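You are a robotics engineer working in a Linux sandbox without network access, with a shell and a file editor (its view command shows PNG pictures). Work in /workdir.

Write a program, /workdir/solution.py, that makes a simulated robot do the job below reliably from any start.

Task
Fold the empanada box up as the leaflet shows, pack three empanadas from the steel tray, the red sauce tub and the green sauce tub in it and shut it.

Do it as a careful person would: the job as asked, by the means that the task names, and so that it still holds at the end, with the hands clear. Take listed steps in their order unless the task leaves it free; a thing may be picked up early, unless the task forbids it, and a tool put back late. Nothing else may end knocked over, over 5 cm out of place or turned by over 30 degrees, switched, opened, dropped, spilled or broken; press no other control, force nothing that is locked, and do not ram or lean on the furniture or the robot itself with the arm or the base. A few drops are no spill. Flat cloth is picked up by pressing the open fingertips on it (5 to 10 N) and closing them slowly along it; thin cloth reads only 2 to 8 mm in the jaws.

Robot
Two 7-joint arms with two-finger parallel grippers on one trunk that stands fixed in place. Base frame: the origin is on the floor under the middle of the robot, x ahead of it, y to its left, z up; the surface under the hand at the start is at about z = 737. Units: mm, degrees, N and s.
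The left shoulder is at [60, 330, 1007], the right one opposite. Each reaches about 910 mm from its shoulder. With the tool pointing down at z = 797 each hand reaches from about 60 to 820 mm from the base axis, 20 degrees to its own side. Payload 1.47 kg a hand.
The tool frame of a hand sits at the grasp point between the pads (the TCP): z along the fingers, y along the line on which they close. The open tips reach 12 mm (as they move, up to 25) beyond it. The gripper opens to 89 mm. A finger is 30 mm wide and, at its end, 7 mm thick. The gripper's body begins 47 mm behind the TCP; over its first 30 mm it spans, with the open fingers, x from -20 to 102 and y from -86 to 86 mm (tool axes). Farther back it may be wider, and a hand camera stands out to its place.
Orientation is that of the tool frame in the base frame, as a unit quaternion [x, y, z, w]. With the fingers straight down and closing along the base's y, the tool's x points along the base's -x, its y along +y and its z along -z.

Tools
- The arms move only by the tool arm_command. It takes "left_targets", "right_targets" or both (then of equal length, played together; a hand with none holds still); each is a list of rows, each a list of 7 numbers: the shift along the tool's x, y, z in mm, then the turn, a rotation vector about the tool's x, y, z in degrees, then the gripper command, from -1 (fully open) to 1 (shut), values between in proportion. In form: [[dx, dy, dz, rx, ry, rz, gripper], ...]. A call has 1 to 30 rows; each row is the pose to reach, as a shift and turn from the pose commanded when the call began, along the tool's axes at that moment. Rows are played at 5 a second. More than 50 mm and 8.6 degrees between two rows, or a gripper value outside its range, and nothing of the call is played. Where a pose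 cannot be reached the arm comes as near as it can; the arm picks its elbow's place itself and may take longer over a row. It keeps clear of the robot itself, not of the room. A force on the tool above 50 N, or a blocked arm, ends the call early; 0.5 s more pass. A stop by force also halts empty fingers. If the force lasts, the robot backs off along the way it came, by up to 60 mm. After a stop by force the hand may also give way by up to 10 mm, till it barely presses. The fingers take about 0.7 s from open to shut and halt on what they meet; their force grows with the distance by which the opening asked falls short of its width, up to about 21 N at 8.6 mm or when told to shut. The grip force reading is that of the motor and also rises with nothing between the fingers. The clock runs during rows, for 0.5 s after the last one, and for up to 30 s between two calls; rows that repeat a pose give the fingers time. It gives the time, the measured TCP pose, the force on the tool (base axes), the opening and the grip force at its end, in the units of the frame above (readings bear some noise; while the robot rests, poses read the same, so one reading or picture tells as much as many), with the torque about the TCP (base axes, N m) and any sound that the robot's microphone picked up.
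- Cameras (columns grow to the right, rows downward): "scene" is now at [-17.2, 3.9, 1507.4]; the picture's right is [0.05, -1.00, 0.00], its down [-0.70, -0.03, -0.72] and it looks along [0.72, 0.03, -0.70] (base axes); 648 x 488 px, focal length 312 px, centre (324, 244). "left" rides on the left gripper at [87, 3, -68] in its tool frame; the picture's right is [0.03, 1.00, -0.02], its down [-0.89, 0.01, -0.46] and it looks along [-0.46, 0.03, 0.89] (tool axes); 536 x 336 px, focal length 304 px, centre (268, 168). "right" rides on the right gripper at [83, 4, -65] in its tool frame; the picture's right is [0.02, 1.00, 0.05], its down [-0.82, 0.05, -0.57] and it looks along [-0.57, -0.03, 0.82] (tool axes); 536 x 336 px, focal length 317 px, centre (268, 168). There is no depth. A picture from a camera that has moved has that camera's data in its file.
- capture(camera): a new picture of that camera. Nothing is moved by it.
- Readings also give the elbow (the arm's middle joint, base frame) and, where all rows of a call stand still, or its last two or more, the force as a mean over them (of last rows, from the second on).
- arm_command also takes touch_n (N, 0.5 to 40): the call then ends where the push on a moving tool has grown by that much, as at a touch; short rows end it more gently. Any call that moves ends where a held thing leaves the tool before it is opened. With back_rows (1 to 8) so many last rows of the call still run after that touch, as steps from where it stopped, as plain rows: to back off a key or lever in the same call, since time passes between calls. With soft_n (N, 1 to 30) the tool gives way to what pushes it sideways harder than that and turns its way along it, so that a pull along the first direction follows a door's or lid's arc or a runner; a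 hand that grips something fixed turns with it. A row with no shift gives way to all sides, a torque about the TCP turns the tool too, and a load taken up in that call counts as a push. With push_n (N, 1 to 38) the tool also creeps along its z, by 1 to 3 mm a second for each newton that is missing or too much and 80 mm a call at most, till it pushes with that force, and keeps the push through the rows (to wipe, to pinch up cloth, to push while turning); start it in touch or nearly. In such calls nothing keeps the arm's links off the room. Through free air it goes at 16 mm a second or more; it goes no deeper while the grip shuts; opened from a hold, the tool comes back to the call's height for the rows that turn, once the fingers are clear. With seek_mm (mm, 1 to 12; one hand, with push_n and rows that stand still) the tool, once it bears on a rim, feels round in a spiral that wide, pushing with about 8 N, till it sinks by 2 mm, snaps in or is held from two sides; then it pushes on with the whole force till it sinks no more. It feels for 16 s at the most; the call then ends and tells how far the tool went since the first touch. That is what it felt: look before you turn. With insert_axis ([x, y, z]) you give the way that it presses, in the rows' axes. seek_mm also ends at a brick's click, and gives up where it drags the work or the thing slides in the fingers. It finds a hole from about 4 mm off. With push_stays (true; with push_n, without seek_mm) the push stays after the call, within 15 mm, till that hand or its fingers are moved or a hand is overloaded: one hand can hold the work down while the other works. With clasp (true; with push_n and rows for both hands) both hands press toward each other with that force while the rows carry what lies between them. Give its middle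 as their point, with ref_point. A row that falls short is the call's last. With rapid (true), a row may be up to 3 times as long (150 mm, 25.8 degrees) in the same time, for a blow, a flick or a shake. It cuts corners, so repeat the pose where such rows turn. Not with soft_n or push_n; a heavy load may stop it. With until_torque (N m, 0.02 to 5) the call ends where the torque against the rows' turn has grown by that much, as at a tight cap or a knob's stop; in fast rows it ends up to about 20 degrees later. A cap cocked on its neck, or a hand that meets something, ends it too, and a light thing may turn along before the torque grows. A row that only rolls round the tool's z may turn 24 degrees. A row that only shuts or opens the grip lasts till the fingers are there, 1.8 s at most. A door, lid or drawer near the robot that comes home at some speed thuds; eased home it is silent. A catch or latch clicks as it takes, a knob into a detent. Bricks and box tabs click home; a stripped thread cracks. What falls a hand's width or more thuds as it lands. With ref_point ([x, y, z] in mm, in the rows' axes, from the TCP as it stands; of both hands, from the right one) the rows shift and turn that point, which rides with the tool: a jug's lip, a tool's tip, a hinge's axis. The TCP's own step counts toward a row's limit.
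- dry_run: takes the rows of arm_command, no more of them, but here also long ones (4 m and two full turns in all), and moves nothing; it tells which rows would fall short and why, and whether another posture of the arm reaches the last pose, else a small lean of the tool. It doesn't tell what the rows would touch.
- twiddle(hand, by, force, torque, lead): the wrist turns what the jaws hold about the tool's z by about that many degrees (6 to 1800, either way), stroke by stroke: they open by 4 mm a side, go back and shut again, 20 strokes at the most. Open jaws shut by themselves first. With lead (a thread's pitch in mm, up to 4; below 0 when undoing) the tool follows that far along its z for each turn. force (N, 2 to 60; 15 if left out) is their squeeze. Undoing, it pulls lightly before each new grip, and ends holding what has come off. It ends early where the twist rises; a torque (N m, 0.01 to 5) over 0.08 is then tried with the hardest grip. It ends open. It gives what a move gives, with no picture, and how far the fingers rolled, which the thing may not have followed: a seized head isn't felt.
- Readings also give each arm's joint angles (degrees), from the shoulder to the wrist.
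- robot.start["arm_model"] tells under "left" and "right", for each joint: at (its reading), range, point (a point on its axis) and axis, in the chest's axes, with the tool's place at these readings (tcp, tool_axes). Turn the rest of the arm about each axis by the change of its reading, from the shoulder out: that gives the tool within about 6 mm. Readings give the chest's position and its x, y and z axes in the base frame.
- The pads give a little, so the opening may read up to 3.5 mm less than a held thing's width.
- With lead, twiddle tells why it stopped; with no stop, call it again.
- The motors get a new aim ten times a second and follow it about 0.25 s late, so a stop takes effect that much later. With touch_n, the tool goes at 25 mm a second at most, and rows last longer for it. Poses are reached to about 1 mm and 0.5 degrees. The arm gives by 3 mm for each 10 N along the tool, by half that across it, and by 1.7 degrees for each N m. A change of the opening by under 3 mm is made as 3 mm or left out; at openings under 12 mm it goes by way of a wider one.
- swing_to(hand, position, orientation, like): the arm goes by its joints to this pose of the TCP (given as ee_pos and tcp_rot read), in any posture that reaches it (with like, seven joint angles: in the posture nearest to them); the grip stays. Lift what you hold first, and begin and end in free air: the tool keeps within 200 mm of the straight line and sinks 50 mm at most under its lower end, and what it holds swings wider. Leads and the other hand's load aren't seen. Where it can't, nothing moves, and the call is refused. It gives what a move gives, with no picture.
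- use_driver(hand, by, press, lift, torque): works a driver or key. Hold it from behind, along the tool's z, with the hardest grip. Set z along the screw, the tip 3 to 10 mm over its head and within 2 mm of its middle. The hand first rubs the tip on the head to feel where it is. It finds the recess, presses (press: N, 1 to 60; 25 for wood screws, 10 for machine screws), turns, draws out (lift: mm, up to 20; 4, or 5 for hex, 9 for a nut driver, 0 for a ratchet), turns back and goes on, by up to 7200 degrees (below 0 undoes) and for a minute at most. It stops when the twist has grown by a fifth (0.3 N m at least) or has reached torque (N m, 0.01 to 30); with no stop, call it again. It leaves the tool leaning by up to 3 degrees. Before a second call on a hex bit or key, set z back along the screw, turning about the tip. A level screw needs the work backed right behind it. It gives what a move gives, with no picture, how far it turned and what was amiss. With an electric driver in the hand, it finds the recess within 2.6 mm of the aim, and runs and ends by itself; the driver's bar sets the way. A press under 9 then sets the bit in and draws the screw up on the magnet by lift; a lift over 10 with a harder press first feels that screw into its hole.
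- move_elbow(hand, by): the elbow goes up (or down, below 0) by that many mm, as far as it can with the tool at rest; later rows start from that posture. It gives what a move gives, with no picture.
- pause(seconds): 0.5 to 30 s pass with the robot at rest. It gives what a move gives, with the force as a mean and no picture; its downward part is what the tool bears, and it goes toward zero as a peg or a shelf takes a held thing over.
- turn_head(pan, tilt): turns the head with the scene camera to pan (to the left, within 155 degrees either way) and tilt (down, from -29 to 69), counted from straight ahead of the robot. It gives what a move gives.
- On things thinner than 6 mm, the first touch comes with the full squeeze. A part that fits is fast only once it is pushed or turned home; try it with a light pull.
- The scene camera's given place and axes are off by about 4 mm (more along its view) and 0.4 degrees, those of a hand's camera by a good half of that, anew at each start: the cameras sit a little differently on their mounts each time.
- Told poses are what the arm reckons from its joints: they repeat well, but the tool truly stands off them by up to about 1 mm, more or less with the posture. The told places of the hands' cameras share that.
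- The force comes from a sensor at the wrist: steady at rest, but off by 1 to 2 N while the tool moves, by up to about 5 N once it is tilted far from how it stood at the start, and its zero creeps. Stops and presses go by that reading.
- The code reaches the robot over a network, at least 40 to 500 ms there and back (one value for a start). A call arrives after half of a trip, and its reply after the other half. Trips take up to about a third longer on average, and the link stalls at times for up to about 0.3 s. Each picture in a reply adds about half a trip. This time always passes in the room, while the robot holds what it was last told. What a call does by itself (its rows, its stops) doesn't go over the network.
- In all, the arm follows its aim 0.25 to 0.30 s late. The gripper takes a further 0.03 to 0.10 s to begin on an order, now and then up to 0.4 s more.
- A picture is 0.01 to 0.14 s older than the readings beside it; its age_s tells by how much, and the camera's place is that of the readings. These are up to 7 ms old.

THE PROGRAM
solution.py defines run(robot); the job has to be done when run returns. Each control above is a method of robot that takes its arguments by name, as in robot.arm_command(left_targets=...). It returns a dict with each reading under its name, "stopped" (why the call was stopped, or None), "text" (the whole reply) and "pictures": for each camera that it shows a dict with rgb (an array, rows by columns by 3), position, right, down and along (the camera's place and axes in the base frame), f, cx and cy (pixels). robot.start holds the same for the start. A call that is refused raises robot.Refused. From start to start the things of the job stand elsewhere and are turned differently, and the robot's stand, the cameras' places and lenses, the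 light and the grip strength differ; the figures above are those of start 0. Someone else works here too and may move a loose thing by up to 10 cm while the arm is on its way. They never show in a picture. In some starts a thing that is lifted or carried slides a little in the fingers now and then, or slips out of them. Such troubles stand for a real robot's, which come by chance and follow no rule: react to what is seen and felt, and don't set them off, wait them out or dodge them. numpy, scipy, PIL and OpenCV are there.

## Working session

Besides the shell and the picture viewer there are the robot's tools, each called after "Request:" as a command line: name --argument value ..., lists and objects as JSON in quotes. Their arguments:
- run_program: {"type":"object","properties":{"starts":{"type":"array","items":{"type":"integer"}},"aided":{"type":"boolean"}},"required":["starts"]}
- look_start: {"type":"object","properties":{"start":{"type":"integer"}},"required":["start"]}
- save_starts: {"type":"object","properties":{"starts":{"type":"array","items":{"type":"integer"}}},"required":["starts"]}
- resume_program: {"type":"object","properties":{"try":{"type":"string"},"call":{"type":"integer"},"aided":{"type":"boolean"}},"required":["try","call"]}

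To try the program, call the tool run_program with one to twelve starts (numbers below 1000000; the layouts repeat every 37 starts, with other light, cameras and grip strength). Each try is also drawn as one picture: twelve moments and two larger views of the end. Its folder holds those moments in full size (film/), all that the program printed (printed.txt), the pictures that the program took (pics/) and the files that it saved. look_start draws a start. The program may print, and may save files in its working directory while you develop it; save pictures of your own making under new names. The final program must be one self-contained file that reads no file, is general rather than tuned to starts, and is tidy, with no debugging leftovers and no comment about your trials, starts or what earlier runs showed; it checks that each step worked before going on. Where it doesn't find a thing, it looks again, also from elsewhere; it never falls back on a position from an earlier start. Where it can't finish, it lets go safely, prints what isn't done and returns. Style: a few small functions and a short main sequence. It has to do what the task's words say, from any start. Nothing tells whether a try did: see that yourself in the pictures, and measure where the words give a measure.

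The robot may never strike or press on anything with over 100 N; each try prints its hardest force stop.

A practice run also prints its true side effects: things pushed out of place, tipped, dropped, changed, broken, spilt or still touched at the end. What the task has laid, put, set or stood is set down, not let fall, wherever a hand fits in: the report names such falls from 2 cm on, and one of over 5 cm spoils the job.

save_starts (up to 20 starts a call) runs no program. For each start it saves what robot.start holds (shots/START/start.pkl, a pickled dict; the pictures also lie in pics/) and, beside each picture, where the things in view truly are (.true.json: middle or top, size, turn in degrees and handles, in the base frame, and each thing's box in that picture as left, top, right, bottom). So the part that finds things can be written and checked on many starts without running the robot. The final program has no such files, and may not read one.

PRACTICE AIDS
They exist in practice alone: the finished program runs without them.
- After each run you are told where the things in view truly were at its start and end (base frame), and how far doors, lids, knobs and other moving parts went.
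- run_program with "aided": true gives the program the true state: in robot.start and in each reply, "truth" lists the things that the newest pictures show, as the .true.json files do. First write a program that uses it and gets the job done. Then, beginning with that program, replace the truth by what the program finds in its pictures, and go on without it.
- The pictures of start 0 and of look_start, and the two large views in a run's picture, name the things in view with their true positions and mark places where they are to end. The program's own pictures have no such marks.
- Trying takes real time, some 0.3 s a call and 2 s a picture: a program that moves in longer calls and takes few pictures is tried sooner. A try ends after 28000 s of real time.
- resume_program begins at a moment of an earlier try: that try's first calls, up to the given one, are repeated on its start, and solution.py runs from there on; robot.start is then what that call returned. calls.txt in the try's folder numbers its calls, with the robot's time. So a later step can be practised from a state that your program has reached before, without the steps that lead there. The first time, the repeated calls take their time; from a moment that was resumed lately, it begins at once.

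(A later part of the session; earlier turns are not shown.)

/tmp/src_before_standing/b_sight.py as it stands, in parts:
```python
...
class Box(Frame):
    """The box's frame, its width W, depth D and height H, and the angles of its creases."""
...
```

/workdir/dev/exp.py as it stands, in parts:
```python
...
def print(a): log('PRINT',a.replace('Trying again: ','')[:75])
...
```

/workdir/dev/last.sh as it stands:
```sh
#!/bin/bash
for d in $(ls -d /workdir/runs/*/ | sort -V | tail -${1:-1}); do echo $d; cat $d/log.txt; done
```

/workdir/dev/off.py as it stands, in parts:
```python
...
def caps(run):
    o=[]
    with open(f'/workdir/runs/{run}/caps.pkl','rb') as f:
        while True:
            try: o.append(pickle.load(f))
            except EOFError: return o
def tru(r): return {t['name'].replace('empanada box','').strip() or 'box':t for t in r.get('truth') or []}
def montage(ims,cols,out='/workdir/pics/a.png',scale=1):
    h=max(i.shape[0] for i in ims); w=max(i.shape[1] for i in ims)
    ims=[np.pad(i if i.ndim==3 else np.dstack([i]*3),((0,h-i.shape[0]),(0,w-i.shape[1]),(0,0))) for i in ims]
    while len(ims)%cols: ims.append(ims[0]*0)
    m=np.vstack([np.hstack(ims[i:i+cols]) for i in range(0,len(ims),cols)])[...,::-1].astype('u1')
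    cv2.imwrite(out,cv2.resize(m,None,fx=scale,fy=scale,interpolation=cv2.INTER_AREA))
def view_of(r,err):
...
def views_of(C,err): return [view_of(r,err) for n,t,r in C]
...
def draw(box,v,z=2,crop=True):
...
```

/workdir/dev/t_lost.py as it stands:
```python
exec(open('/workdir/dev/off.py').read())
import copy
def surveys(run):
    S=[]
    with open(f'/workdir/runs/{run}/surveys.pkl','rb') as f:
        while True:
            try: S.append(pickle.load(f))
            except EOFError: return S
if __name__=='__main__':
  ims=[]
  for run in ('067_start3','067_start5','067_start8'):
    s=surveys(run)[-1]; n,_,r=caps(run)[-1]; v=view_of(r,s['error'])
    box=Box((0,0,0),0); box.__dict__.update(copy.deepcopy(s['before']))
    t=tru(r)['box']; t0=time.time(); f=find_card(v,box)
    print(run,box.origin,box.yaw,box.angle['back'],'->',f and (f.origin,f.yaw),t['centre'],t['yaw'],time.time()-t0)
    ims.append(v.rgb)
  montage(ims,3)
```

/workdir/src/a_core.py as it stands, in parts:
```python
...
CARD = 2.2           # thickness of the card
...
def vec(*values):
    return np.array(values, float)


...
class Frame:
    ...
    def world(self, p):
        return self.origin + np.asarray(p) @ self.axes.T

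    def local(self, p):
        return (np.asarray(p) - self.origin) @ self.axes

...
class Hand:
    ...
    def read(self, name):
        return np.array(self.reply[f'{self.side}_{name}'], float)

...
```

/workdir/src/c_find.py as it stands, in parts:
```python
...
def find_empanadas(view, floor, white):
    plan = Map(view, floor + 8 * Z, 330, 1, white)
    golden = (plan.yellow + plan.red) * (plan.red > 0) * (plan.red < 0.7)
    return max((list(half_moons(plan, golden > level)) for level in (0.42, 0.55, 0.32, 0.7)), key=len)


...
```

Request:
run_program --starts '[1,3,4,5,6,7]' --aided true

```text
start 1: the program ran to its end; ended at 1159 s after 667 calls; force stops 0; side effects: none; picture: runs/070_start1/film.png
truly, at the start (base frame, mm): empanada box middle [519.0, 191.0, 740.0], turned -44.0 degrees; empanada middle [506.0, -228.0, 758.0], turned 58.0 degrees; empanada box inside top [520.0, 192.0, 741.0], turned -44.0 degrees; empanada middle [398.0, -142.0, 758.0], turned 60.0 degrees; empanada middle [438.0, -202.0, 758.0], turned 51.0 degrees; sauce tub middle [597.0, -226.0, 757.0], turned -89.0 degrees; sauce tub middle [534.0, -298.0, 757.0], turned 111.0 degrees; steel tray middle [475.0, -204.0, 745.0], turned 56.0 degrees; empanada box wall top middle [408.0, 77.0, 740.0], turned to -0.0 degrees (shut 90.0, open 0.0); empanada box front wall middle [429.0, 99.0, 740.0], turned to -0.0 degrees (shut 90.0, open 0.0); empanada box left front ear middle [335.0, 193.0, 740.0], turned to -0.0 degrees (shut 90.0, open 0.0); empanada box inner wall middle [386.0, 56.0, 740.0], turned to -0.0 degrees (shut 90.0, open 0.0); empanada box left side middle [424.0, 284.0, 740.0], turned to 0.0 degrees (shut 90.0, open 0.0); empanada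 box right front ear middle [525.0, 7.0, 740.0], turned to -0.0 degrees (shut 90.0, open 0.0); empanada box right side middle [614.0, 98.0, 740.0], turned to 0.0 degrees (shut 90.0, open 0.0); empanada box back wall middle [609.0, 283.0, 740.0], turned to -0.0 degrees (shut 90.0, open 0.0)
truly, at the end (base frame, mm): empanada box middle [419.0, 97.0, 740.0], turned -10.0 degrees; empanada middle [474.0, 62.0, 756.0], turned 78.0 degrees; empanada box inside top [419.0, 98.0, 741.0], turned -10.0 degrees; empanada middle [468.0, 57.0, 784.0], turned 80.0 degrees; empanada middle [355.0, 81.0, 756.0], turned -104.0 degrees; sauce tub middle [597.0, -226.0, 757.0], turned -89.0 degrees; sauce tub middle [534.0, -298.0, 757.0], turned 111.0 degrees; empanada box lid flap middle [462.0, 340.0, 962.0], turned to -31.3 degrees (shut 90.0, open 0.0); empanada box left lid wing middle [349.0, 279.0, 874.0], turned to 92.7 degrees (shut 90.0, open 0.0); empanada box lid middle [451.0, 281.0, 861.0], turned to 30.3 degrees (shut 90.0, open 0.0); empanada box right lid wing middle [547.0, 244.0, 874.0], turned to 92.5 degrees (shut 90.0, open 0.0)
truly, parts that move: empanada box wall top turns from 90 (shut) to 0 (open) degrees: -0 at the start, -3.2 to 96.8 on the way, 87.8 at the end; empanada box front wall turns from 90 (shut) to 0 (open) degrees: -0 at the start, -9.1 to 90.5 on the way, 89.5 at the end; empanada box left front ear turns from 90 (shut) to 0 (open) degrees: -0 at the start, -32 to 148.3 on the way, 89.6 at the end; empanada box inner wall turns from 90 (shut) to 0 (open) degrees: -0 at the start, -2.6 to 98.8 on the way, 91.5 at the end; empanada box left side turns from 90 (shut) to 0 (open) degrees: 0 at the start, 0 to 151.2 on the way, 90.2 at the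 end; empanada box right front ear turns from 90 (shut) to 0 (open) degrees: -0 at the start, -4.6 to 145.8 on the way, 89.6 at the end; empanada box right side turns from 90 (shut) to 0 (open) degrees: 0 at the start, 0 to 144.2 on the way, 90 at the end; empanada box back wall turns from 90 (shut) to 0 (open) degrees: -0 at the start, -4.6 to 90.4 on the way, 35.1 at the end

start 3: the program ran to its end; ended at 1077 s after 499 calls; force stops 0; side effects: none; picture: runs/070_start3/film.png
truly, at the start (base frame, mm): empanada box middle [612.0, 233.0, 735.0], turned -7.0 degrees; empanada middle [523.0, -111.0, 753.0], turned -6.0 degrees; empanada box inside top [612.0, 235.0, 736.0], turned -7.0 degrees; empanada middle [506.0, -247.0, 753.0], turned 175.0 degrees; empanada middle [529.0, -177.0, 753.0], turned -175.0 degrees; sauce tub middle [587.0, -59.0, 753.0], turned -43.0 degrees; sauce tub middle [502.0, -42.0, 753.0], turned 96.0 degrees; empanada box left side middle [469.0, 252.0, 735.0], turned to 0.0 degrees (shut 90.0, open 0.0); empanada box left front ear middle [453.0, 125.0, 735.0], turned to -0.0 degrees (shut 90.0, open 0.0); steel tray middle [522.0, -155.0, 739.0], turned 172.0 degrees; empanada box left back ear middle [486.0, 376.0, 735.0], turned to 0.0 degrees (shut 90.0, open 0.0); empanada box front wall middle [596.0, 108.0, 735.0], turned to -0.0 degrees (shut 90.0, open 0.0); empanada box wall top middle [592.0, 77.0, 735.0], turned to -0.0 degrees (shut 90.0, open 0.0); empanada box inner wall middle [588.0, 47.0, 735.0], turned to -0.0 degrees (shut 90.0, open 0.0); empanada box back wall middle [628.0, 359.0, 735.0], turned to -0.0 degrees (shut 90.0, open 0.0); empanada box left lid wing middle [511.0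, 503.0, 735.0], turned to 0.0 degrees (shut 90.0, open 0.0)
truly, at the end (base frame, mm): empanada box middle [529.0, 170.0, 735.0], turned -1.0 degrees; empanada box inside top [529.0, 171.0, 736.0], turned -1.0 degrees; sauce tub middle [516.0, 112.0, 752.0], turned 46.0 degrees
truly, parts that move: empanada box left side turns from 90 (shut) to 0 (open) degrees: 0 at the start, 0 to 153.9 on the way, 90.1 at the end; empanada box left front ear turns from 90 (shut) to 0 (open) degrees: -0 at the start, -43.8 to 145.7 on the way, 89.6 at the end; empanada box left back ear turns from 90 (shut) to 0 (open) degrees: 0 at the start, -43.9 to 150.3 on the way, 89.5 at the end; empanada box front wall turns from 90 (shut) to 0 (open) degrees: -0 at the start, -10.1 to 90.5 on the way, 89.5 at the end; empanada box wall top turns from 90 (shut) to 0 (open) degrees: -0 at the start, -3.4 to 97.6 on the way, 86.1 at the end; empanada box inner wall turns from 90 (shut) to 0 (open) degrees: -0 at the start, -2.7 to 104.9 on the way, 93.2 at the end; empanada box back wall turns from 90 (shut) to 0 (open) degrees: -0 at the start, -1.7 to 90.4 on the way, 87.9 at the end; empanada box left lid wing turns from 90 (shut) to 0 (open) degrees: 0 at the start, 0 to 156.2 on the way, 92.4 at the end

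start 4: the program ran to its end; ended at 1295 s after 559 calls; force stops 0; side effects: none; picture: runs/070_start4/film.png
truly, at the start (base frame, mm): empanada box middle [496.0, 170.0, 746.0], turned -10.0 degrees; empanada middle [517.0, -135.0, 763.0], turned -102.0 degrees; empanada box inside top [496.0, 172.0, 747.0], turned -10.0 degrees; empanada middle [393.0, -104.0, 763.0], turned -98.0 degrees; empanada middle [455.0, -118.0, 763.0], turned 75.0 degrees; sauce tub middle [589.0, -95.0, 765.0], turned 5.0 degrees; sauce tub middle [559.0, -194.0, 765.0], turned -63.0 degrees; empanada box left side middle [373.0, 192.0, 746.0], turned to 0.0 degrees (shut 90.0, open 0.0); empanada box front wall middle [475.0, 45.0, 746.0], turned to -0.0 degrees (shut 90.0, open 0.0); empanada box left front ear middle [352.0, 66.0, 746.0], turned to -0.0 degrees (shut 90.0, open 0.0); empanada box wall top middle [470.0, 18.0, 746.0], turned to -0.0 degrees (shut 90.0, open 0.0); steel tray middle [483.0, -124.0, 750.0], turned 79.0 degrees; empanada box inner wall middle [465.0, -9.0, 746.0], turned to -0.0 degrees (shut 90.0, open 0.0); empanada box back wall middle [518.0, 296.0, 746.0], turned to -0.0 degrees (shut 90.0, open 0.0); empanada box left back ear middle [395.0, 316.0, 746.0], turned to 0.0 degrees (shut 90.0, open 0.0); empanada box right side middle [620.0, 149.0, 746.0], turned to 0.0 degrees (shut 90.0, open 0.0)
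truly, at the end (base frame, mm): empanada box middle [428.0, 132.0, 746.0], turned -7.0 degrees; empanada middle [480.0, 93.0, 762.0], turned 79.0 degrees; empanada box inside top [428.0, 133.0, 747.0], turned -7.0 degrees; empanada middle [363.0, 106.0, 762.0], turned -97.0 degrees
truly, parts that move: empanada box left side turns from 90 (shut) to 0 (open) degrees: 0 at the start, 0 to 147.3 on the way, 90.2 at the end; empanada box front wall turns from 90 (shut) to 0 (open) degrees: -0 at the start, -10.3 to 90.5 on the way, 89.5 at the end; empanada box left front ear turns from 90 (shut) to 0 (open) degrees: -0 at the start, -23.1 to 148.3 on the way, 89.6 at the end; empanada box wall top turns from 90 (shut) to 0 (open) degrees: -0 at the start, -4.8 to 96 on the way, 86.9 at the end; empanada box inner wall turns from 90 (shut) to 0 (open) degrees: -0 at the start, -4.1 to 102.7 on the way, 92.3 at the end; empanada box back wall turns from 90 (shut) to 0 (open) degrees: -0 at the start, -4.1 to 90.5 on the way, 87.6 at the end; empanada box left back ear turns from 90 (shut) to 0 (open) degrees: 0 at the start, -23.1 to 151.2 on the way, 89.5 at the end; empanada box right side turns from 90 (shut) to 0 (open) degrees: 0 at the start, 0 to 143.7 on the way, 90.2 at the end

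start 5: the program ran to its end; ended at 391 s after 189 calls; force stops 0; side effects: none; picture: runs/070_start5/film.png
truly, at the start (base frame, mm): empanada box middle [426.0, 419.0, 734.0], turned -11.0 degrees; empanada middle [517.0, -15.0, 753.0], turned -134.0 degrees; empanada box inside top [426.0, 420.0, 735.0], turned -11.0 degrees; empanada middle [467.0, 32.0, 753.0], turned -128.0 degrees; empanada middle [568.0, -61.0, 753.0], turned -127.0 degrees; sauce tub middle [419.0, 91.0, 753.0], turned 116.0 degrees; sauce tub middle [383.0, 29.0, 753.0], turned -111.0 degrees; steel tray middle [494.0, 5.0, 739.0], turned -130.0 degrees; empanada box front wall middle [403.0, 308.0, 734.0], turned to -0.0 degrees (shut 90.0, open 0.0); empanada box back wall middle [448.0, 529.0, 734.0], turned to -0.0 degrees (shut 90.0, open 0.0); empanada box left side middle [288.0, 447.0, 734.0], turned to 0.0 degrees (shut 90.0, open 0.0); empanada box wall top middle [398.0, 282.0, 734.0], turned to -0.0 degrees (shut 90.0, open 0.0); empanada box right side middle [563.0, 391.0, 734.0], turned to 0.0 degrees (shut 90.0, open 0.0); empanada box inner wall middle [393.0, 256.0, 734.0], turned to -0.0 degrees (shut 90.0, open 0.0); empanada box left front ear middle [265.0, 332.0, 734.0], turned to -0.0 degrees (shut 90.0, open 0.0); empanada box left back ear middle [311.0, 556.0, 734.0], turned to 0.0 degrees (shut 90.0, open 0.0)
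truly, at the end (base frame, mm): empanada box middle [358.0, 384.0, 734.0], turned 9.0 degrees; empanada middle [517.0, -15.0, 753.0], turned -134.0 degrees; empanada box inside top [358.0, 386.0, 735.0], turned 9.0 degrees; empanada middle [467.0, 32.0, 753.0], turned -128.0 degrees; empanada middle [568.0, -61.0, 753.0], turned -127.0 degrees; sauce tub middle [419.0, 91.0, 753.0], turned 116.0 degrees; sauce tub middle [383.0, 29.0, 753.0], turned -111.0 degrees; empanada box right back ear middle [457.0, 513.0, 758.0], turned to -1.5 degrees (shut 90.0, open 0.0); empanada box lid middle [325.0, 604.0, 734.0], turned to 0.1 degrees (shut 90.0, open 0.0); empanada box back wall middle [341.0, 496.0, 734.0], turned to -0.1 degrees (shut 90.0, open 0.0); empanada box right lid wing middle [454.0, 627.0, 734.0], turned to 0.8 degrees (shut 90.0, open 0.0); empanada box right side middle [473.0, 402.0, 758.0], turned to 88.7 degrees (shut 90.0, open 0.0); empanada box left back ear middle [221.0, 476.0, 758.0], turned to -12.6 degrees (shut 90.0, open 0.0); empanada box lid flap middle [309.0, 707.0, 734.0], turned to 1.3 degrees (shut 90.0, open 0.0); empanada box wall top middle [371.0, 299.0, 784.0], turned to 74.5 degrees (shut 90.0, open 0.0); empanada box left side middle [244.0, 367.0, 758.0], turned to 89.0 degrees (shut 90.0, open 0.0)
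truly, parts that move: empanada box front wall turns from 90 (shut) to 0 (open) degrees: -0 at the start, -11.3 to 90.6 on the way, 89.4 at the end; empanada box back wall turns from 90 (shut) to 0 (open) degrees: -0 at the start, -1.3 to 10 on the way, -0.1 at the end; empanada box left side turns from 90 (shut) to 0 (open) degrees: 0 at the start, 0 to 149.9 on the way, 89 at the end; empanada box wall top turns from 90 (shut) to 0 (open) degrees: -0 at the start, -4.9 to 98.7 on the way, 74.5 at the end; empanada box right side turns from 90 (shut) to 0 (open) degrees: 0 at the start, 0 to 144 on the way, 88.7 at the end; empanada box inner wall turns from 90 (shut) to 0 (open) degrees: -0 at the start, -4.2 to 103.3 on the way, 101.1 at the end; empanada box left front ear turns from 90 (shut) to 0 (open) degrees: -0 at the start, -27.7 to 146.5 on the way, 89.6 at the end; empanada box left back ear turns from 90 (shut) to 0 (open) degrees: 0 at the start, -27.7 to 0 on the way, -12.6 at the end

start 6: the program ran to its end; ended at 1043 s after 509 calls; force stops 0; side effects: none; picture: runs/070_start6/film.png
truly, at the start (base frame, mm): empanada box middle [473.0, 263.0, 733.0], turned 13.0 degrees; empanada middle [487.0, -74.0, 751.0], turned 122.0 degrees; empanada box inside top [473.0, 264.0, 734.0], turned 13.0 degrees; empanada middle [357.0, -136.0, 751.0], turned 144.0 degrees; empanada middle [427.0, -103.0, 751.0], turned 119.0 degrees; sauce tub middle [519.0, 8.0, 751.0], turned 111.0 degrees; sauce tub middle [552.0, -45.0, 751.0], turned 115.0 degrees; empanada box front wall middle [500.0, 149.0, 733.0], turned to -0.0 degrees (shut 90.0, open 0.0); empanada box wall top middle [507.0, 119.0, 733.0], turned to -0.0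 degrees (shut 90.0, open 0.0); empanada box inner wall middle [514.0, 91.0, 733.0], turned to -0.0 degrees (shut 90.0, open 0.0); empanada box left side middle [337.0, 231.0, 733.0], turned to 0.0 degrees (shut 90.0, open 0.0); empanada box left front ear middle [364.0, 116.0, 733.0], turned to -0.0 degrees (shut 90.0, open 0.0); empanada box right side middle [610.0, 295.0, 733.0], turned to 0.0 degrees (shut 90.0, open 0.0); empanada box back wall middle [446.0, 377.0, 733.0], turned to -0.0 degrees (shut 90.0, open 0.0); empanada box right front ear middle [637.0, 180.0, 733.0], turned to -0.0 degrees (shut 90.0, open 0.0); empanada box left back ear middle [310.0, 344.0, 733.0], turned to 0.0 degrees (shut 90.0, open 0.0)
truly, at the end (base frame, mm): empanada box middle [364.0, 218.0, 733.0], turned 1.0 degrees; empanada middle [434.0, 201.0, 749.0], turned 89.0 degrees; empanada box inside top [364.0, 219.0, 734.0], turned 1.0 degrees; empanada middle [292.0, 198.0, 749.0], turned -92.0 degrees; sauce tub middle [345.0, 169.0, 749.0], turned 128.0 degrees; empanada box back wall middle [362.0, 308.0, 760.0], turned to 87.9 degrees (shut 90.0, open 0.0); empanada box right back ear middle [446.0, 307.0, 760.0], turned to 89.5 degrees (shut 90.0, open 0.0)
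truly, parts that move: empanada box front wall turns from 90 (shut) to 0 (open) degrees: -0 at the start, -10.6 to 90.5 on the way, 89.5 at the end; empanada box wall top turns from 90 (shut) to 0 (open) degrees: -0 at the start, -3.7 to 98 on the way, 85.7 at the end; empanada box inner wall turns from 90 (shut) to 0 (open) degrees: -0 at the start, -3 to 105.9 on the way, 93.6 at the end; empanada box left side turns from 90 (shut) to 0 (open) degrees: 0 at the start, 0 to 151.7 on the way, 89.7 at the end; empanada box left front ear turns from 90 (shut) to 0 (open) degrees: -0 at the start, -34.3 to 148.2 on the way, 89.6 at the end; empanada box right side turns from 90 (shut) to 0 (open) degrees: 0 at the start, 0 to 143.9 on the way, 89.9 at the end; empanada box back wall turns from 90 (shut) to 0 (open) degrees: -0 at the start, -3.5 to 90.5 on the way, 87.9 at the end; empanada box right front ear turns from 90 (shut) to 0 (open) degrees: -0 at the start, -4 to 147.5 on the way, 89.6 at the end

start 7: the program ran to its end; ended at 1258 s after 544 calls; force stops 0; side effects: none; picture: runs/070_start7/film.png
truly, at the start (base frame, mm): empanada box middle [500.0, 195.0, 747.0], turned 11.0 degrees; empanada middle [410.0, -200.0, 764.0], turned 94.0 degrees; empanada box inside top [500.0, 197.0, 748.0], turned 11.0 degrees; empanada middle [547.0, -161.0, 764.0], turned 98.0 degrees; empanada middle [476.0, -152.0, 764.0], turned 100.0 degrees; sauce tub middle [595.0, -85.0, 764.0], turned -119.0 degrees; sauce tub middle [626.0, -155.0, 764.0], turned -92.0 degrees; steel tray middle [508.0, -161.0, 752.0], turned 105.0 degrees; empanada box left side middle [372.0, 170.0, 747.0], turned to 0.0 degrees (shut 90.0, open 0.0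); empanada box left front ear middle [396.0, 48.0, 747.0], turned to -0.0 degrees (shut 90.0, open 0.0); empanada box front wall middle [525.0, 71.0, 747.0], turned to -0.0 degrees (shut 90.0, open 0.0); empanada box wall top middle [530.0, 42.0, 747.0], turned to -0.0 degrees (shut 90.0, open 0.0); empanada box inner wall middle [536.0, 12.0, 747.0], turned to -0.0 degrees (shut 90.0, open 0.0); empanada box left back ear middle [348.0, 293.0, 747.0], turned to 0.0 degrees (shut 90.0, open 0.0); empanada box back wall middle [476.0, 319.0, 747.0], turned to -0.0 degrees (shut 90.0, open 0.0); empanada box right front ear middle [652.0, 98.0, 747.0], turned to -0.0 degrees (shut 90.0, open 0.0)
truly, at the end (base frame, mm): empanada box middle [382.0, 80.0, 747.0], turned 1.0 degrees; empanada middle [441.0, 56.0, 762.0], turned 88.0 degrees; empanada box inside top [382.0, 82.0, 748.0], turned 1.0 degrees; empanada middle [323.0, 54.0, 762.0], turned -89.0 degrees; empanada middle [379.0, 139.0, 762.0], turned 179.0 degrees; sauce tub middle [378.0, 24.0, 762.0], turned -28.0 degrees; sauce tub middle [381.0, 76.0, 762.0], turned -1.0 degrees
truly, parts that move: empanada box left side turns from 90 (shut) to 0 (open) degrees: 0 at the start, 0 to 150.2 on the way, 90 at the end; empanada box left front ear turns from 90 (shut) to 0 (open) degrees: -0 at the start, -27.8 to 148.2 on the way, 89.6 at the end; empanada box front wall turns from 90 (shut) to 0 (open) degrees: -0 at the start, -10.3 to 90.5 on the way, 89.5 at the end; empanada box wall top turns from 90 (shut) to 0 (open) degrees: -0 at the start, -3.5 to 94.2 on the way, 86.7 at the end; empanada box inner wall turns from 90 (shut) to 0 (open) degrees: -0 at the start, -2.9 to 102.4 on the way,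 92.6 at the end; empanada box left back ear turns from 90 (shut) to 0 (open) degrees: 0 at the start, -27.7 to 149.7 on the way, 89.5 at the end; empanada box back wall turns from 90 (shut) to 0 (open) degrees: -0 at the start, -4.8 to 90.4 on the way, 86.1 at the end; empanada box right front ear turns from 90 (shut) to 0 (open) degrees: -0 at the start, -3.9 to 146.4 on the way, 89.6 at the end
```

```bash
cd /workdir && dev/last.sh 6 | grep -v 'survey q0.[89].*)$' | cut -c1-190
```

```text
/workdir/runs/070_start1/
box 209.4 200.1 56.3 z739.0 table 276.0 -9.8 tray 470.6,-209.7,747.0 -33.800000000000054
#45 LOST 4.0,9.0
528 #237 survey q0.90 at(421,98,-10) err(-0.3,-1.1,0.2) back=38/38 lid=32/31
579 #261 survey q0.91 at(420,98,-10) err(0.5,-1.1,-0.2) flap=53/-31
620 #277 survey q0.91 at(420,98,-10) err(0.2,-1.9,-0.3) flap=54/-31
PRINT the left hand did not get hold of the panel.
662 #300 survey q0.91 at(420,97,-10) err(-0.5,-1.7,0.2) flap=54/-31
676 #308 survey q0.90 at(419,97,-10) err(-0.6,-2.2,-0.1) flap=56/-31
#378 take empanada room 52.0,0.0 err 0.3,-1.1 w0.0 tip 0.2,-11.7,12.7 7.550085720380757 stopped in row 8 (ri 0.2,-0.2,0.2
PRINT a finger did not get down beside the empanada.
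PRINT no empanada was found.
PRINT no empanada was found.
PRINT no empanada was found.
PRINT no empanada was found.
PRINT no empanada was found.
PRINT no empanada was found.
PRINT no empanada was found.
PRINT no empanada was found.
PRINT The box is not packed or shut: the box still lacks: empanada, green tub, re
1159 #667 look end box(419,97,740)y-10 t0 fw=90 iw=92 lbe=90 llw=93 ls=90 l=30 lf=-31 rbe=89 rlw=92 rs=90 wt=88
pinches 2.0 2.0 2.0 6.2 6.6 6.6 2.0 2.0 2.0 0.0 6.6 3N 9N 8N
/workdir/runs/070_start3/
box 231.5 196.8 56.1 z734.4 table 351.0 -13.0 tray 525.6,-146.2,742.4 -94.00000000000004
499 #208 survey q0.91 at(531,176,5) err(-0.9,-1.2,0.2) back=35/?
513 #216 survey q0.95 at(542,170,5) err(-0.4,-1.5,-0.2) back=28/28
#220 SHORT left fold>fold_wing>approach>travel aim [674. 470. 948.] off [ 2.  1. 67.] 0.0 J [-24.  72.  62.  -3. -24. 118.  -6.] wrist 679
PRINT the left hand could not go on: it fell short.
#225 SHORT left __exit__>attempt>let_go>park aim [ 388.  559. 1117.] off [ 287.  -87. -100.] 47.0 J [-24.  72.  61.  -4. -24. 118.  -6.] wrist 536
547 #232 survey q0.94 at(541,170,5) err(-1.0,-1.1,-0.1) lid=26/26
#368 take empanada room 53.7,0.0 err 1.1,-1.1 w-0.3 tip -0.3,-12.2,17.7 14.610319692593428 stopped in row 7 (ri -0.1,-0.8,0.2
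PRINT a finger did not get down beside the empanada.
1057 #487 survey q0.94 at(529,170,-1) err(0.2,-1.9,-0.1) back=89/88 lid=88/93
1076 #499 look end bw=88 box(529,170,735)y-1 t0 fw=90 iw=93 lbe=90 llw=92 ls=90 l=93 lf=87 rbe=90 rlw=92 rs=90 wt=86
pinches 2.2 2.2 2.2 6.5 6.5 6.8 6.8 2.2 2.2 2.2 2.2 6.8 4N 2N 4N 13N 13N
/workdir/runs/070_start4/
box 200.2 203.6 50.0 z744.9 table 290.0 -6.8 tray 491.5,-129.5,752.9 -9.800000000000065
180 #74 survey q0.90 at(452,260,-9) err(0.8,1.4,-0.6) nbe=-17/-10
232 #93 survey q0.93 at(451,261,-8) err(1.0,1.3,0.1) nbe=-17/-10
262 #104 survey q0.94 at(451,261,-8) err(1.2,1.5,-0.0) nbe=-17/-10
515 #194 survey q0.89 at(429,129,-7) err(1.5,-0.8,-0.5) back=42/?
678 #255 survey q0.87 at(425,129,-12) err(1.3,-0.5,0.4) back=40/39 flap=47/56
720 #271 survey q0.88 at(425,129,-13) err(1.5,-0.8,-0.5) flap=66/67
762 #291 survey q0.83 at(428,129,-7) err(1.5,-1.1,-0.4) lid=31/32
799 #309 r 121.5,-235.3,82.9 F 0.2,-0.9,-0.2 g46 row 4 (right hand): the held thing left the tool; the commanded  box(428,129,746)y-7 t0 fw=90 iw=92 llw=91 ls=90 l=32 lf=67 rbe=89 rlw=91 rs=
PRINT the right hand could not go on: stopped in row 4 (right hand): the held thi
#355 take empanada room 54.2,3.3 err 0.5,0.4 w-1.3 tip 0.3,-9.7,12.4 0.5412546573406587 stopped in row 9 (ri -0.4,-0.6,0.0
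PRINT a finger did not get down beside the empanada.
#379 take empanada room 53.6,10.4 err 0.3,-0.4 w-0.2 tip 0.1,-5.6,7.9 7.862122429877971 stopped in row 13 (r 0.0,-0.3,0.2
PRINT a finger did not get down beside the empanada.
#430 take empanada room 0.0,53.2 err 0.2,0.7 w0.5 tip 0.9,11.5,4.5 9.762064599350452 stopped in row 16 (r 0.0,-0.5,-0.3
PRINT a finger did not get down beside the empanada.
1272 #547 survey q0.93 at(428,132,-7) err(0.6,-0.7,-0.5) back=89/88 lid=88/93
1294 #559 look end bw=88 box(428,132,746)y-7 t0 lbe=90 l=93 lf=87 rbe=90
pinches 1.9 1.9 1.9 6.3 6.3 6.3 1.9 1.9 1.9 1.9 1.9 6.3 3N 3N 9N 3N 12N 12N
/workdir/runs/070_start5/
box 230.9 175.6 48.6 z732.8 table 291.0 11.6 tray 494.4,5.3,740.8 -39.400000000000134
247 #119 survey q0.92 at(361,384,9) err(0.3,-0.0,0.2) TILT1 nfe=93/86
PRINT the right hand did not get hold of the front wall.
340 #159 survey q0.97 at(359,384,9) err(0.8,-0.2,0.2) front=89/90
PRINT The box is not folded, packed or shut: the tabs did not click home.
391 #189 look end box(358,384,734)y9 t0 fw=89 iw=101 lbe=-13 lfe=90 ls=89 lf=1 rbe=-2 rfe=90 rlw=1 rs=89 wt=74
pinches 2.1 2.1 2.1 10.1
/workdir/runs/070_start6/
box 225.1 178.5 54.7 z731.6 table 237.0 1.0 tray 453.7,-78.0,739.6 33.99999999999991
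293 #134 survey q0.88 at(374,344,2) err(0.7,0.2,0.3) ffe=94/87
479 #208 survey q0.86 at(367,218,1) err(-0.1,-1.3,-0.1) back=43/43 lid=33/34
#351 take empanada room 53.1,0.0 err 0.4,-0.1 w2.8 tip -1.2,-11.8,9.1 10.555080896515705 stopped in row 16 (r -0.4,-1.0,7.9
PRINT a finger did not get down beside the empanada.
#376 take empanada room 54.2,0.0 err -0.2,1.0 w0.6 tip -0.1,-11.3,13.1 7.960387796388396 stopped in row 8 (ri 0.6,0.0,0.3
PRINT a finger did not get down beside the empanada.
1024 #496 survey q0.96 at(364,218,1) err(-0.3,-2.6,-0.4) back=90/88 lid=87/93
1043 #509 look end bw=88 box(364,218,733)y1 t0 fw=90 iw=94 lbe=90 llw=91 ls=90 l=93 lf=87 rbe=90 rlw=92 rs=90 wt=86
pinches 2.0 2.0 2.0 6.4 6.8 6.8 2.0 2.0 2.0 2.0 6.8 4N 2N 4N 9N 9N
/workdir/runs/070_start7/
box 207.0 197.2 55.9 z745.0 table 265.0 6.4 tray 510.7,-166.7,753.0 15.399999999999888
290 #119 survey q0.91 at(366,352,5) err(1.2,-0.3,0.0) ffe=94/87
496 #194 survey q0.90 at(380,76,1) err(0.9,-0.5,0.5) back=38/39 lid=33/32
554 #218 survey q0.93 at(423,155,-5) err(0.9,-0.6,0.6) flap=50/-31
597 #234 survey q0.93 at(423,155,-5) err(0.8,-0.9,0.5) flap=49/-32
PRINT the left hand did not get hold of the panel.
652 #258 survey q0.92 at(420,155,-5) err(1.0,-1.5,0.3) flap=50/-32
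670 #266 survey q0.92 at(382,76,1) err(1.2,-1.3,0.3) flap=50/-32
693 #276 survey q0.90 at(382,76,1) err(1.3,-0.6,0.1) flap=48/-32
722 #291 r 168.4,-241.8,27.0 F -0.8,-0.1,0.7 g54 row 2 (right hand): the held thing left the tool; the commanded  bw=37 box(382,76,747)y1 t0 fw=90 iw=93 lbe=88 llw=93 ls=90 l=31 lf=-32 rbe=9
792 #329 survey q0.90 at(381,76,1) err(0.8,-1.1,0.1) flap=47/-32
#338 take empanada room 50.6,0.0 err 0.7,-0.7 w2.8 tip 0.6,-10.5,8.7 15.967649641497758 stopped in row 15 (r -1.9,-1.4,6.5
PRINT a finger did not get down beside the empanada.
838 #353 survey q0.91 at(381,76,1) err(0.6,-1.4,0.1) flap=47/-32
#362 take empanada room 52.0,0.5 err 2.9,-0.5 w-0.0 tip 0.5,-11.5,10.7 1.1133774910982126 stopped in row 9 (ri -0.4,-0.1,0.4
PRINT a finger did not get down beside the empanada.
880 #377 survey q0.91 at(381,76,1) err(0.7,-1.6,0.1) flap=48/-32
926 #402 survey q0.89 at(381,76,1) err(0.7,-1.5,0.1) flap=48/-32
1087 #479 survey q0.66 at(381,77,1) err(1.1,-3.6,0.0) back=90/86 lid=64/70 flap=92/-37
1163 #507 survey q0.75 at(382,80,1) err(1.7,-1.1,-0.1) lid=66/70 flap=89/-39
1241 #535 survey q0.79 at(382,80,1) err(1.4,0.8,-0.3) lid=69/70 flap=89/-39
PRINT The box is not shut: the lid did not stay down.
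1257 #544 look end bw=86 box(382,80,747)y1 t0 lbe=90 llw=92 l=70 lf=-39
pinches 2.1 2.1 2.1 6.3 6.7 6.7 2.1 2.1 2.1 0.0 6.7 5N 4N 3N 13N 14N
```

```bash
cd /workdir && cat runs/070_start1/printed.txt | head -3; cat > dev/sv.py <<'E'
# sv.py RUN n1 n2 ... : overlays of the surveys ending at these calls
exec(open('/workdir/dev/t_lost.py').read().split("if __name__")[0])
def load(run,n):
    s=[x for x in surveys(run) if x['n']<=n][-1]; C=[c for c in caps(run) if c[0]<=s['n']][-2:]
    def B(k):
        b=Box((0,0,0),0); b.__dict__.update(copy.deepcopy(s[k])); return b
    return s,views_of(C,s['error']),B('before'),B('after')
if __name__=='__main__':
    ims=[]
    for a in sys.argv[1:]:
        if 'start' in a: run=a; continue
        s,V,b0,b1=load(run,int(a)); ims+=[cv2.resize(draw(b1,v,3 if v.name=='scene' else 1.5),(804,504)) for v in V]
    montage(ims,2)
E
python3 dev/sv.py 070_start1 277 070_start7 234
```

```text
(no output)
```

View /workdir/pics/a.png

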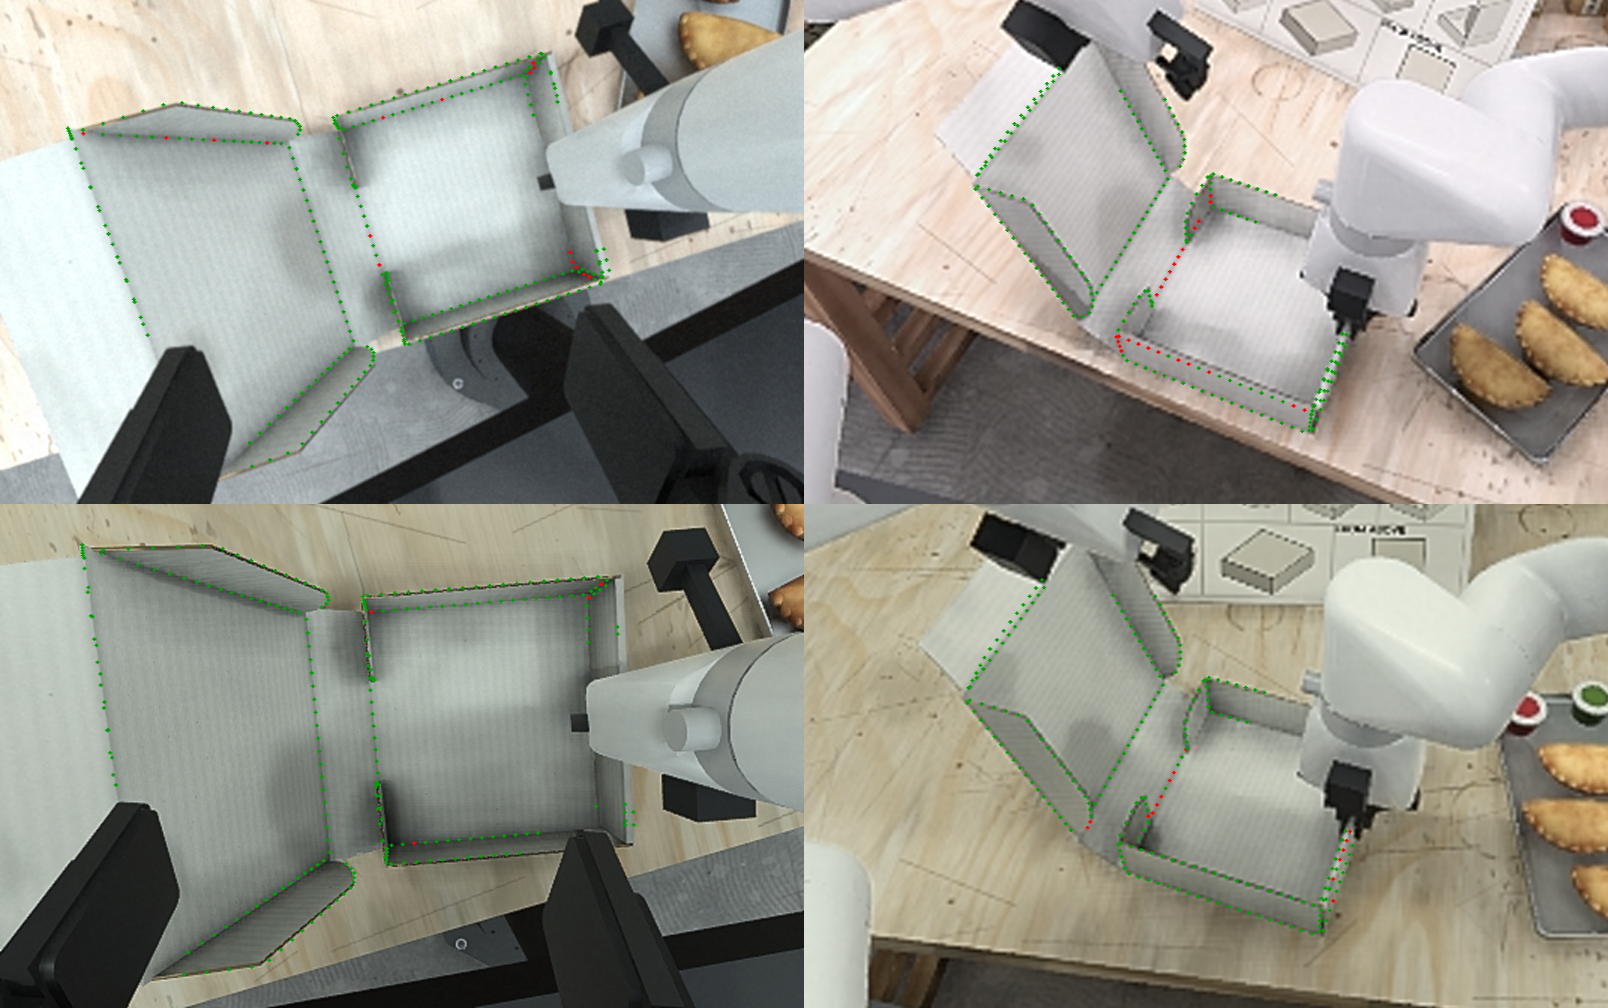

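```bash
cd /workdir && sed -n 135,160p runs/070_start5/calls.txt | tr '\n' ' '; python3 - <<'E'
exec(open('/workdir/dev/off.py').read())
ims=[]
C=caps('070_start5'); print([(c[0],list(c[2]['pictures'])[0]) for c in C][-9:])
for n,_,r in C[-7:]:
    print(n,{k:round(t['now']) for k,t in tru(r).items() if 'now' in t and abs(t['now'])>3})
ims=[C[-5][2]['pictures']['right']['rgb'],C[-3][2]['pictures']['right']['rgb']]
C=caps('070_start1'); print([(c[0],list(c[2]['pictures'])[0]) for c in C if 380<c[0]<440])
ims+=[c[2]['pictures']['right']['rgb'] for c in C if 390<c[0]<426 and 'right' in c[2]['pictures']][:6]
montage(ims,3)
E
```

```text
135 283.1 s capture 136 286.8 s arm_command 137 288.3 s arm_command 138 291.3 s arm_command 139 292.9 s arm_command 140 295.9 s arm_command 141 300.6 s arm_command 142 302.1 s arm_command 143 305.2 s arm_command 144 307.8 s arm_command 145 308.7 s arm_command 146 310.2 s arm_command 147 311.9 s arm_command 148 313.1 s arm_command 149 314.8 s arm_command 150 319.4 s arm_command 151 320.4 s swing_to 152 326.1 s arm_command 153 327.9 s arm_command 154 332.9 s swing_to 155 337.6 s arm_command 156 339.1 s arm_command 157 340.0 s arm_command 158 340.1 s capture 159 340.4 s capture 160 343.7 s arm_command [(107, 'right'), (108, 'scene'), (118, 'right'), (119, 'scene'), (134, 'right'), (135, 'scene'), (158, 'right'), (159, 'scene'), (189, 'scene')]
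118 {'left side': 90, 'left back ear': -13, 'left front ear': 86}
119 {'left side': 90, 'left back ear': -13, 'left front ear': 86}
134 {'right side': 90, 'right front ear': 88, 'left front ear': 86}
135 {'right side': 90, 'right front ear': 88, 'left front ear': 86}
158 {'wall top': 74, 'inner wall': 103, 'front wall': 90, 'left front ear': 90, 'right front ear': 90, 'left side': 90, 'right side': 90, 'left back ear': -13}
159 {'wall top': 74, 'inner wall': 103, 'front wall': 90, 'left front ear': 90, 'right front ear': 90, 'left side': 90, 'right side': 90, 'left back ear': -13}
189 {'right side': 89, 'left back ear': -13, 'wall top': 74}
[(393, 'right'), (394, 'scene'), (397, 'right'), (400, 'right'), (403, 'right'), (421, 'right'), (422, 'scene'), (425, 'right'), (428, 'right'), (431, 'right'), (434, 'right'), (437, 'right')]
```

View /workdir/pics/a.png

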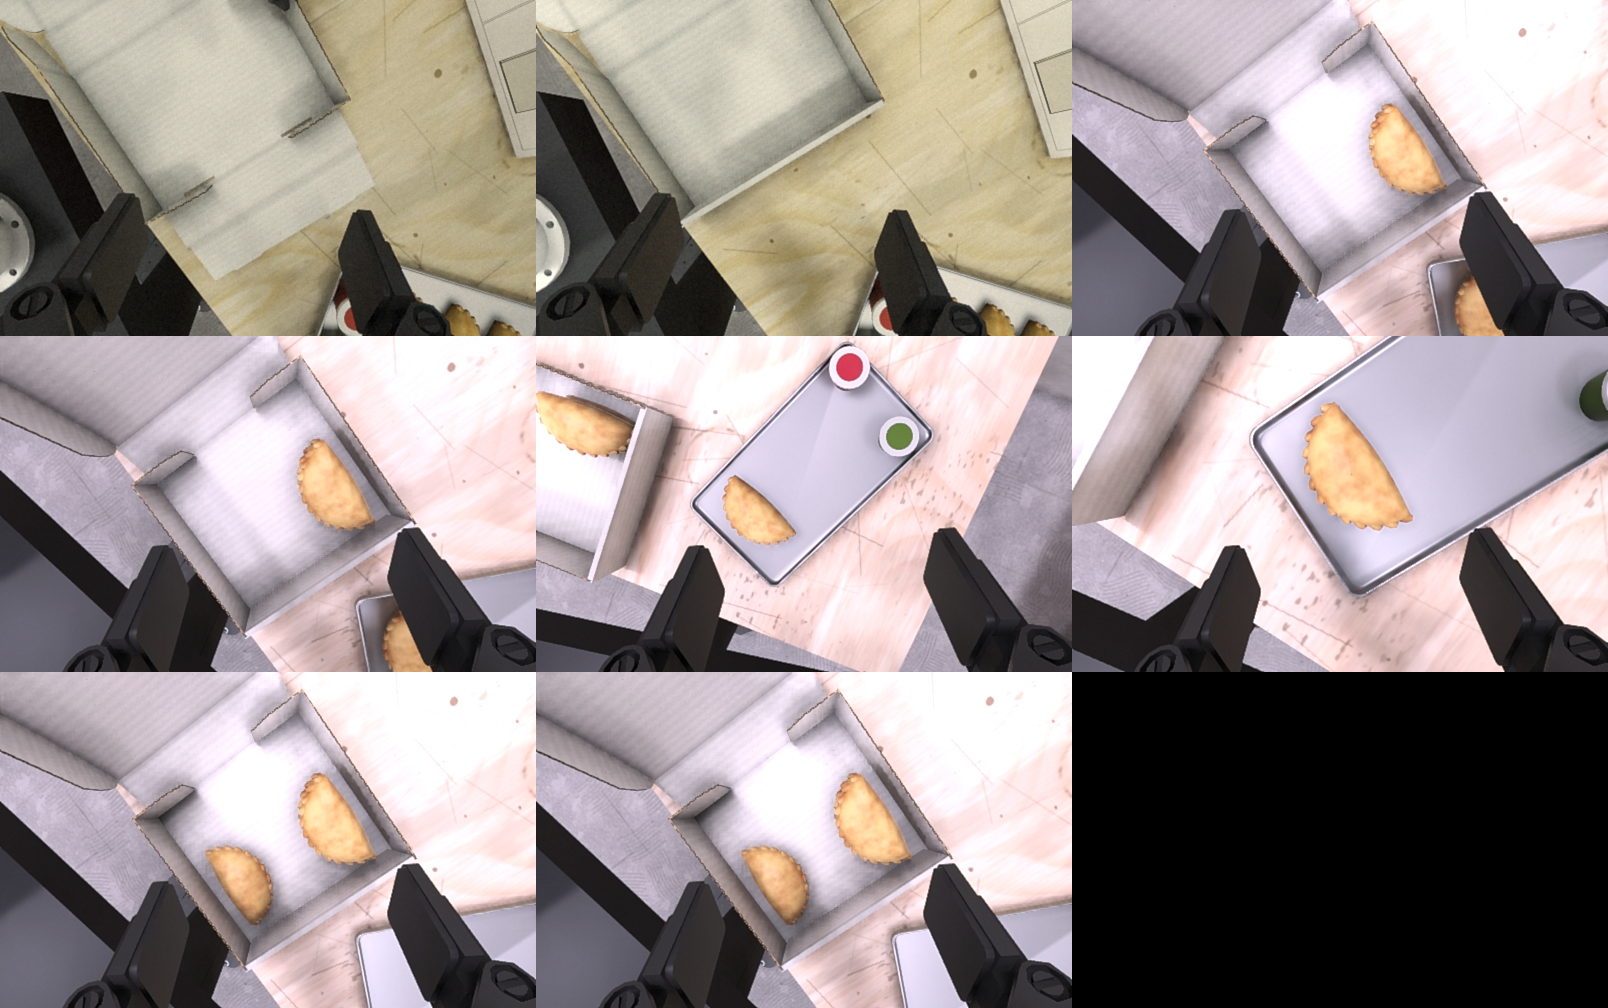

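```bash
cd /workdir && python3 - <<'E'
exec(open('/workdir/dev/sv.py').read().split("if __name__=='__main__':\n    ims")[0])
run='070_start1'; ims=[]
for n,_,r in caps(run):
    if 312<n<392 and 'right' in r['pictures']:
        s,V,b0,box=load(run,n); v=view_of(r,s['error'])
        E=find_empanadas(v,box.world(vec(20,15,CARD)),s['white']['right'])
        print(n,[(box.local(e.origin)[:2],round(e.length),round(e.width)) for e in E],[box.local(t['centre']) for t in r['truth'] if t['name']=='empanada'])
        ims.append(v.rgb)
print(s['white'])
montage(ims[4:],3)
E
```

```text
317 [(array([  20.2, -233.7]), 92, 55)] [array([ 141. , -307.3,   19. ]), array([  19.8, -241.2,   19. ]), array([  69.5, -293.4,   19. ])]
321 [(array([  19.6, -236. ]), 97, 54)] [array([ 141. , -307.3,   19. ]), array([  19.9, -240.9,   19. ]), array([  69.6, -293.3,   19. ])]
324 [(array([  18.2, -240.9]), 108, 56)] [array([ 141. , -307.3,   19. ]), array([  19.9, -240.9,   19. ]), array([  69.6, -293.3,   19. ])]
327 [] [array([ 141. , -307.3,   19. ]), array([  19.9, -240.9,   19. ]), array([  69.6, -293.3,   19. ])]
342 [(array([  20.2, -234.8]), 93, 53), (array([ 59.6, -28.1]), 108, 54)] [array([ 60.1, -27. ,  17. ]), array([  19.9, -240.9,   19. ]), array([  69.6, -293.3,   19. ])]
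346 [(array([  19.6, -234.3]), 94, 52)] [array([ 60.5, -27.1,  17. ]), array([  20., -241.,   19.]), array([  69.6, -293.4,   19. ])]
349 [(array([  18.3, -241.3]), 108, 56), (array([ 61.9, -18.9]), 95, 57)] [array([ 60.5, -27.1,  17. ]), array([  20., -241.,   19.]), array([  69.6, -293.4,   19. ])]
352 [(array([  18.2, -240.5]), 110, 57)] [array([ 60.5, -27.1,  17. ]), array([  20., -241.,   19.]), array([  69.6, -293.4,   19. ])]
368 [(array([  20.7, -236.1]), 90, 54), (array([ 60. , -33.9]), 120, 61)] [array([ 60.5, -27.1,  17. ]), array([ 55.4, -33.1,  46. ]), array([  20., -241.,   19.])]
372 [(array([  20. , -233.6]), 93, 51), (array([ 59.7, -34.1]), 119, 61)] [array([ 60.4, -27.6,  17. ]), array([ 55.3, -33.5,  46. ]), array([  19.6, -241.4,   19. ])]
375 [(array([  18.2, -241.5]), 108, 56), (array([55.3,  0.7]), 130, 65)] [array([ 60.4, -27.6,  17. ]), array([ 55.3, -33.5,  46. ]), array([  19.6, -241.4,   19. ])]
378 [(array([  18.5, -241.5]), 110, 56)] [array([ 60.4, -27.6,  17. ]), array([ 55.3, -33.5,  46. ]), array([  19.6, -241.4,   19. ])]
{'scene': array([243.8, 239.6, 241.1], dtype=float32), 'right': array([260.2, 246.3, 261.9], dtype=float32), 'left': array([217.7, 230.7, 229.5], dtype=float32)}
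```

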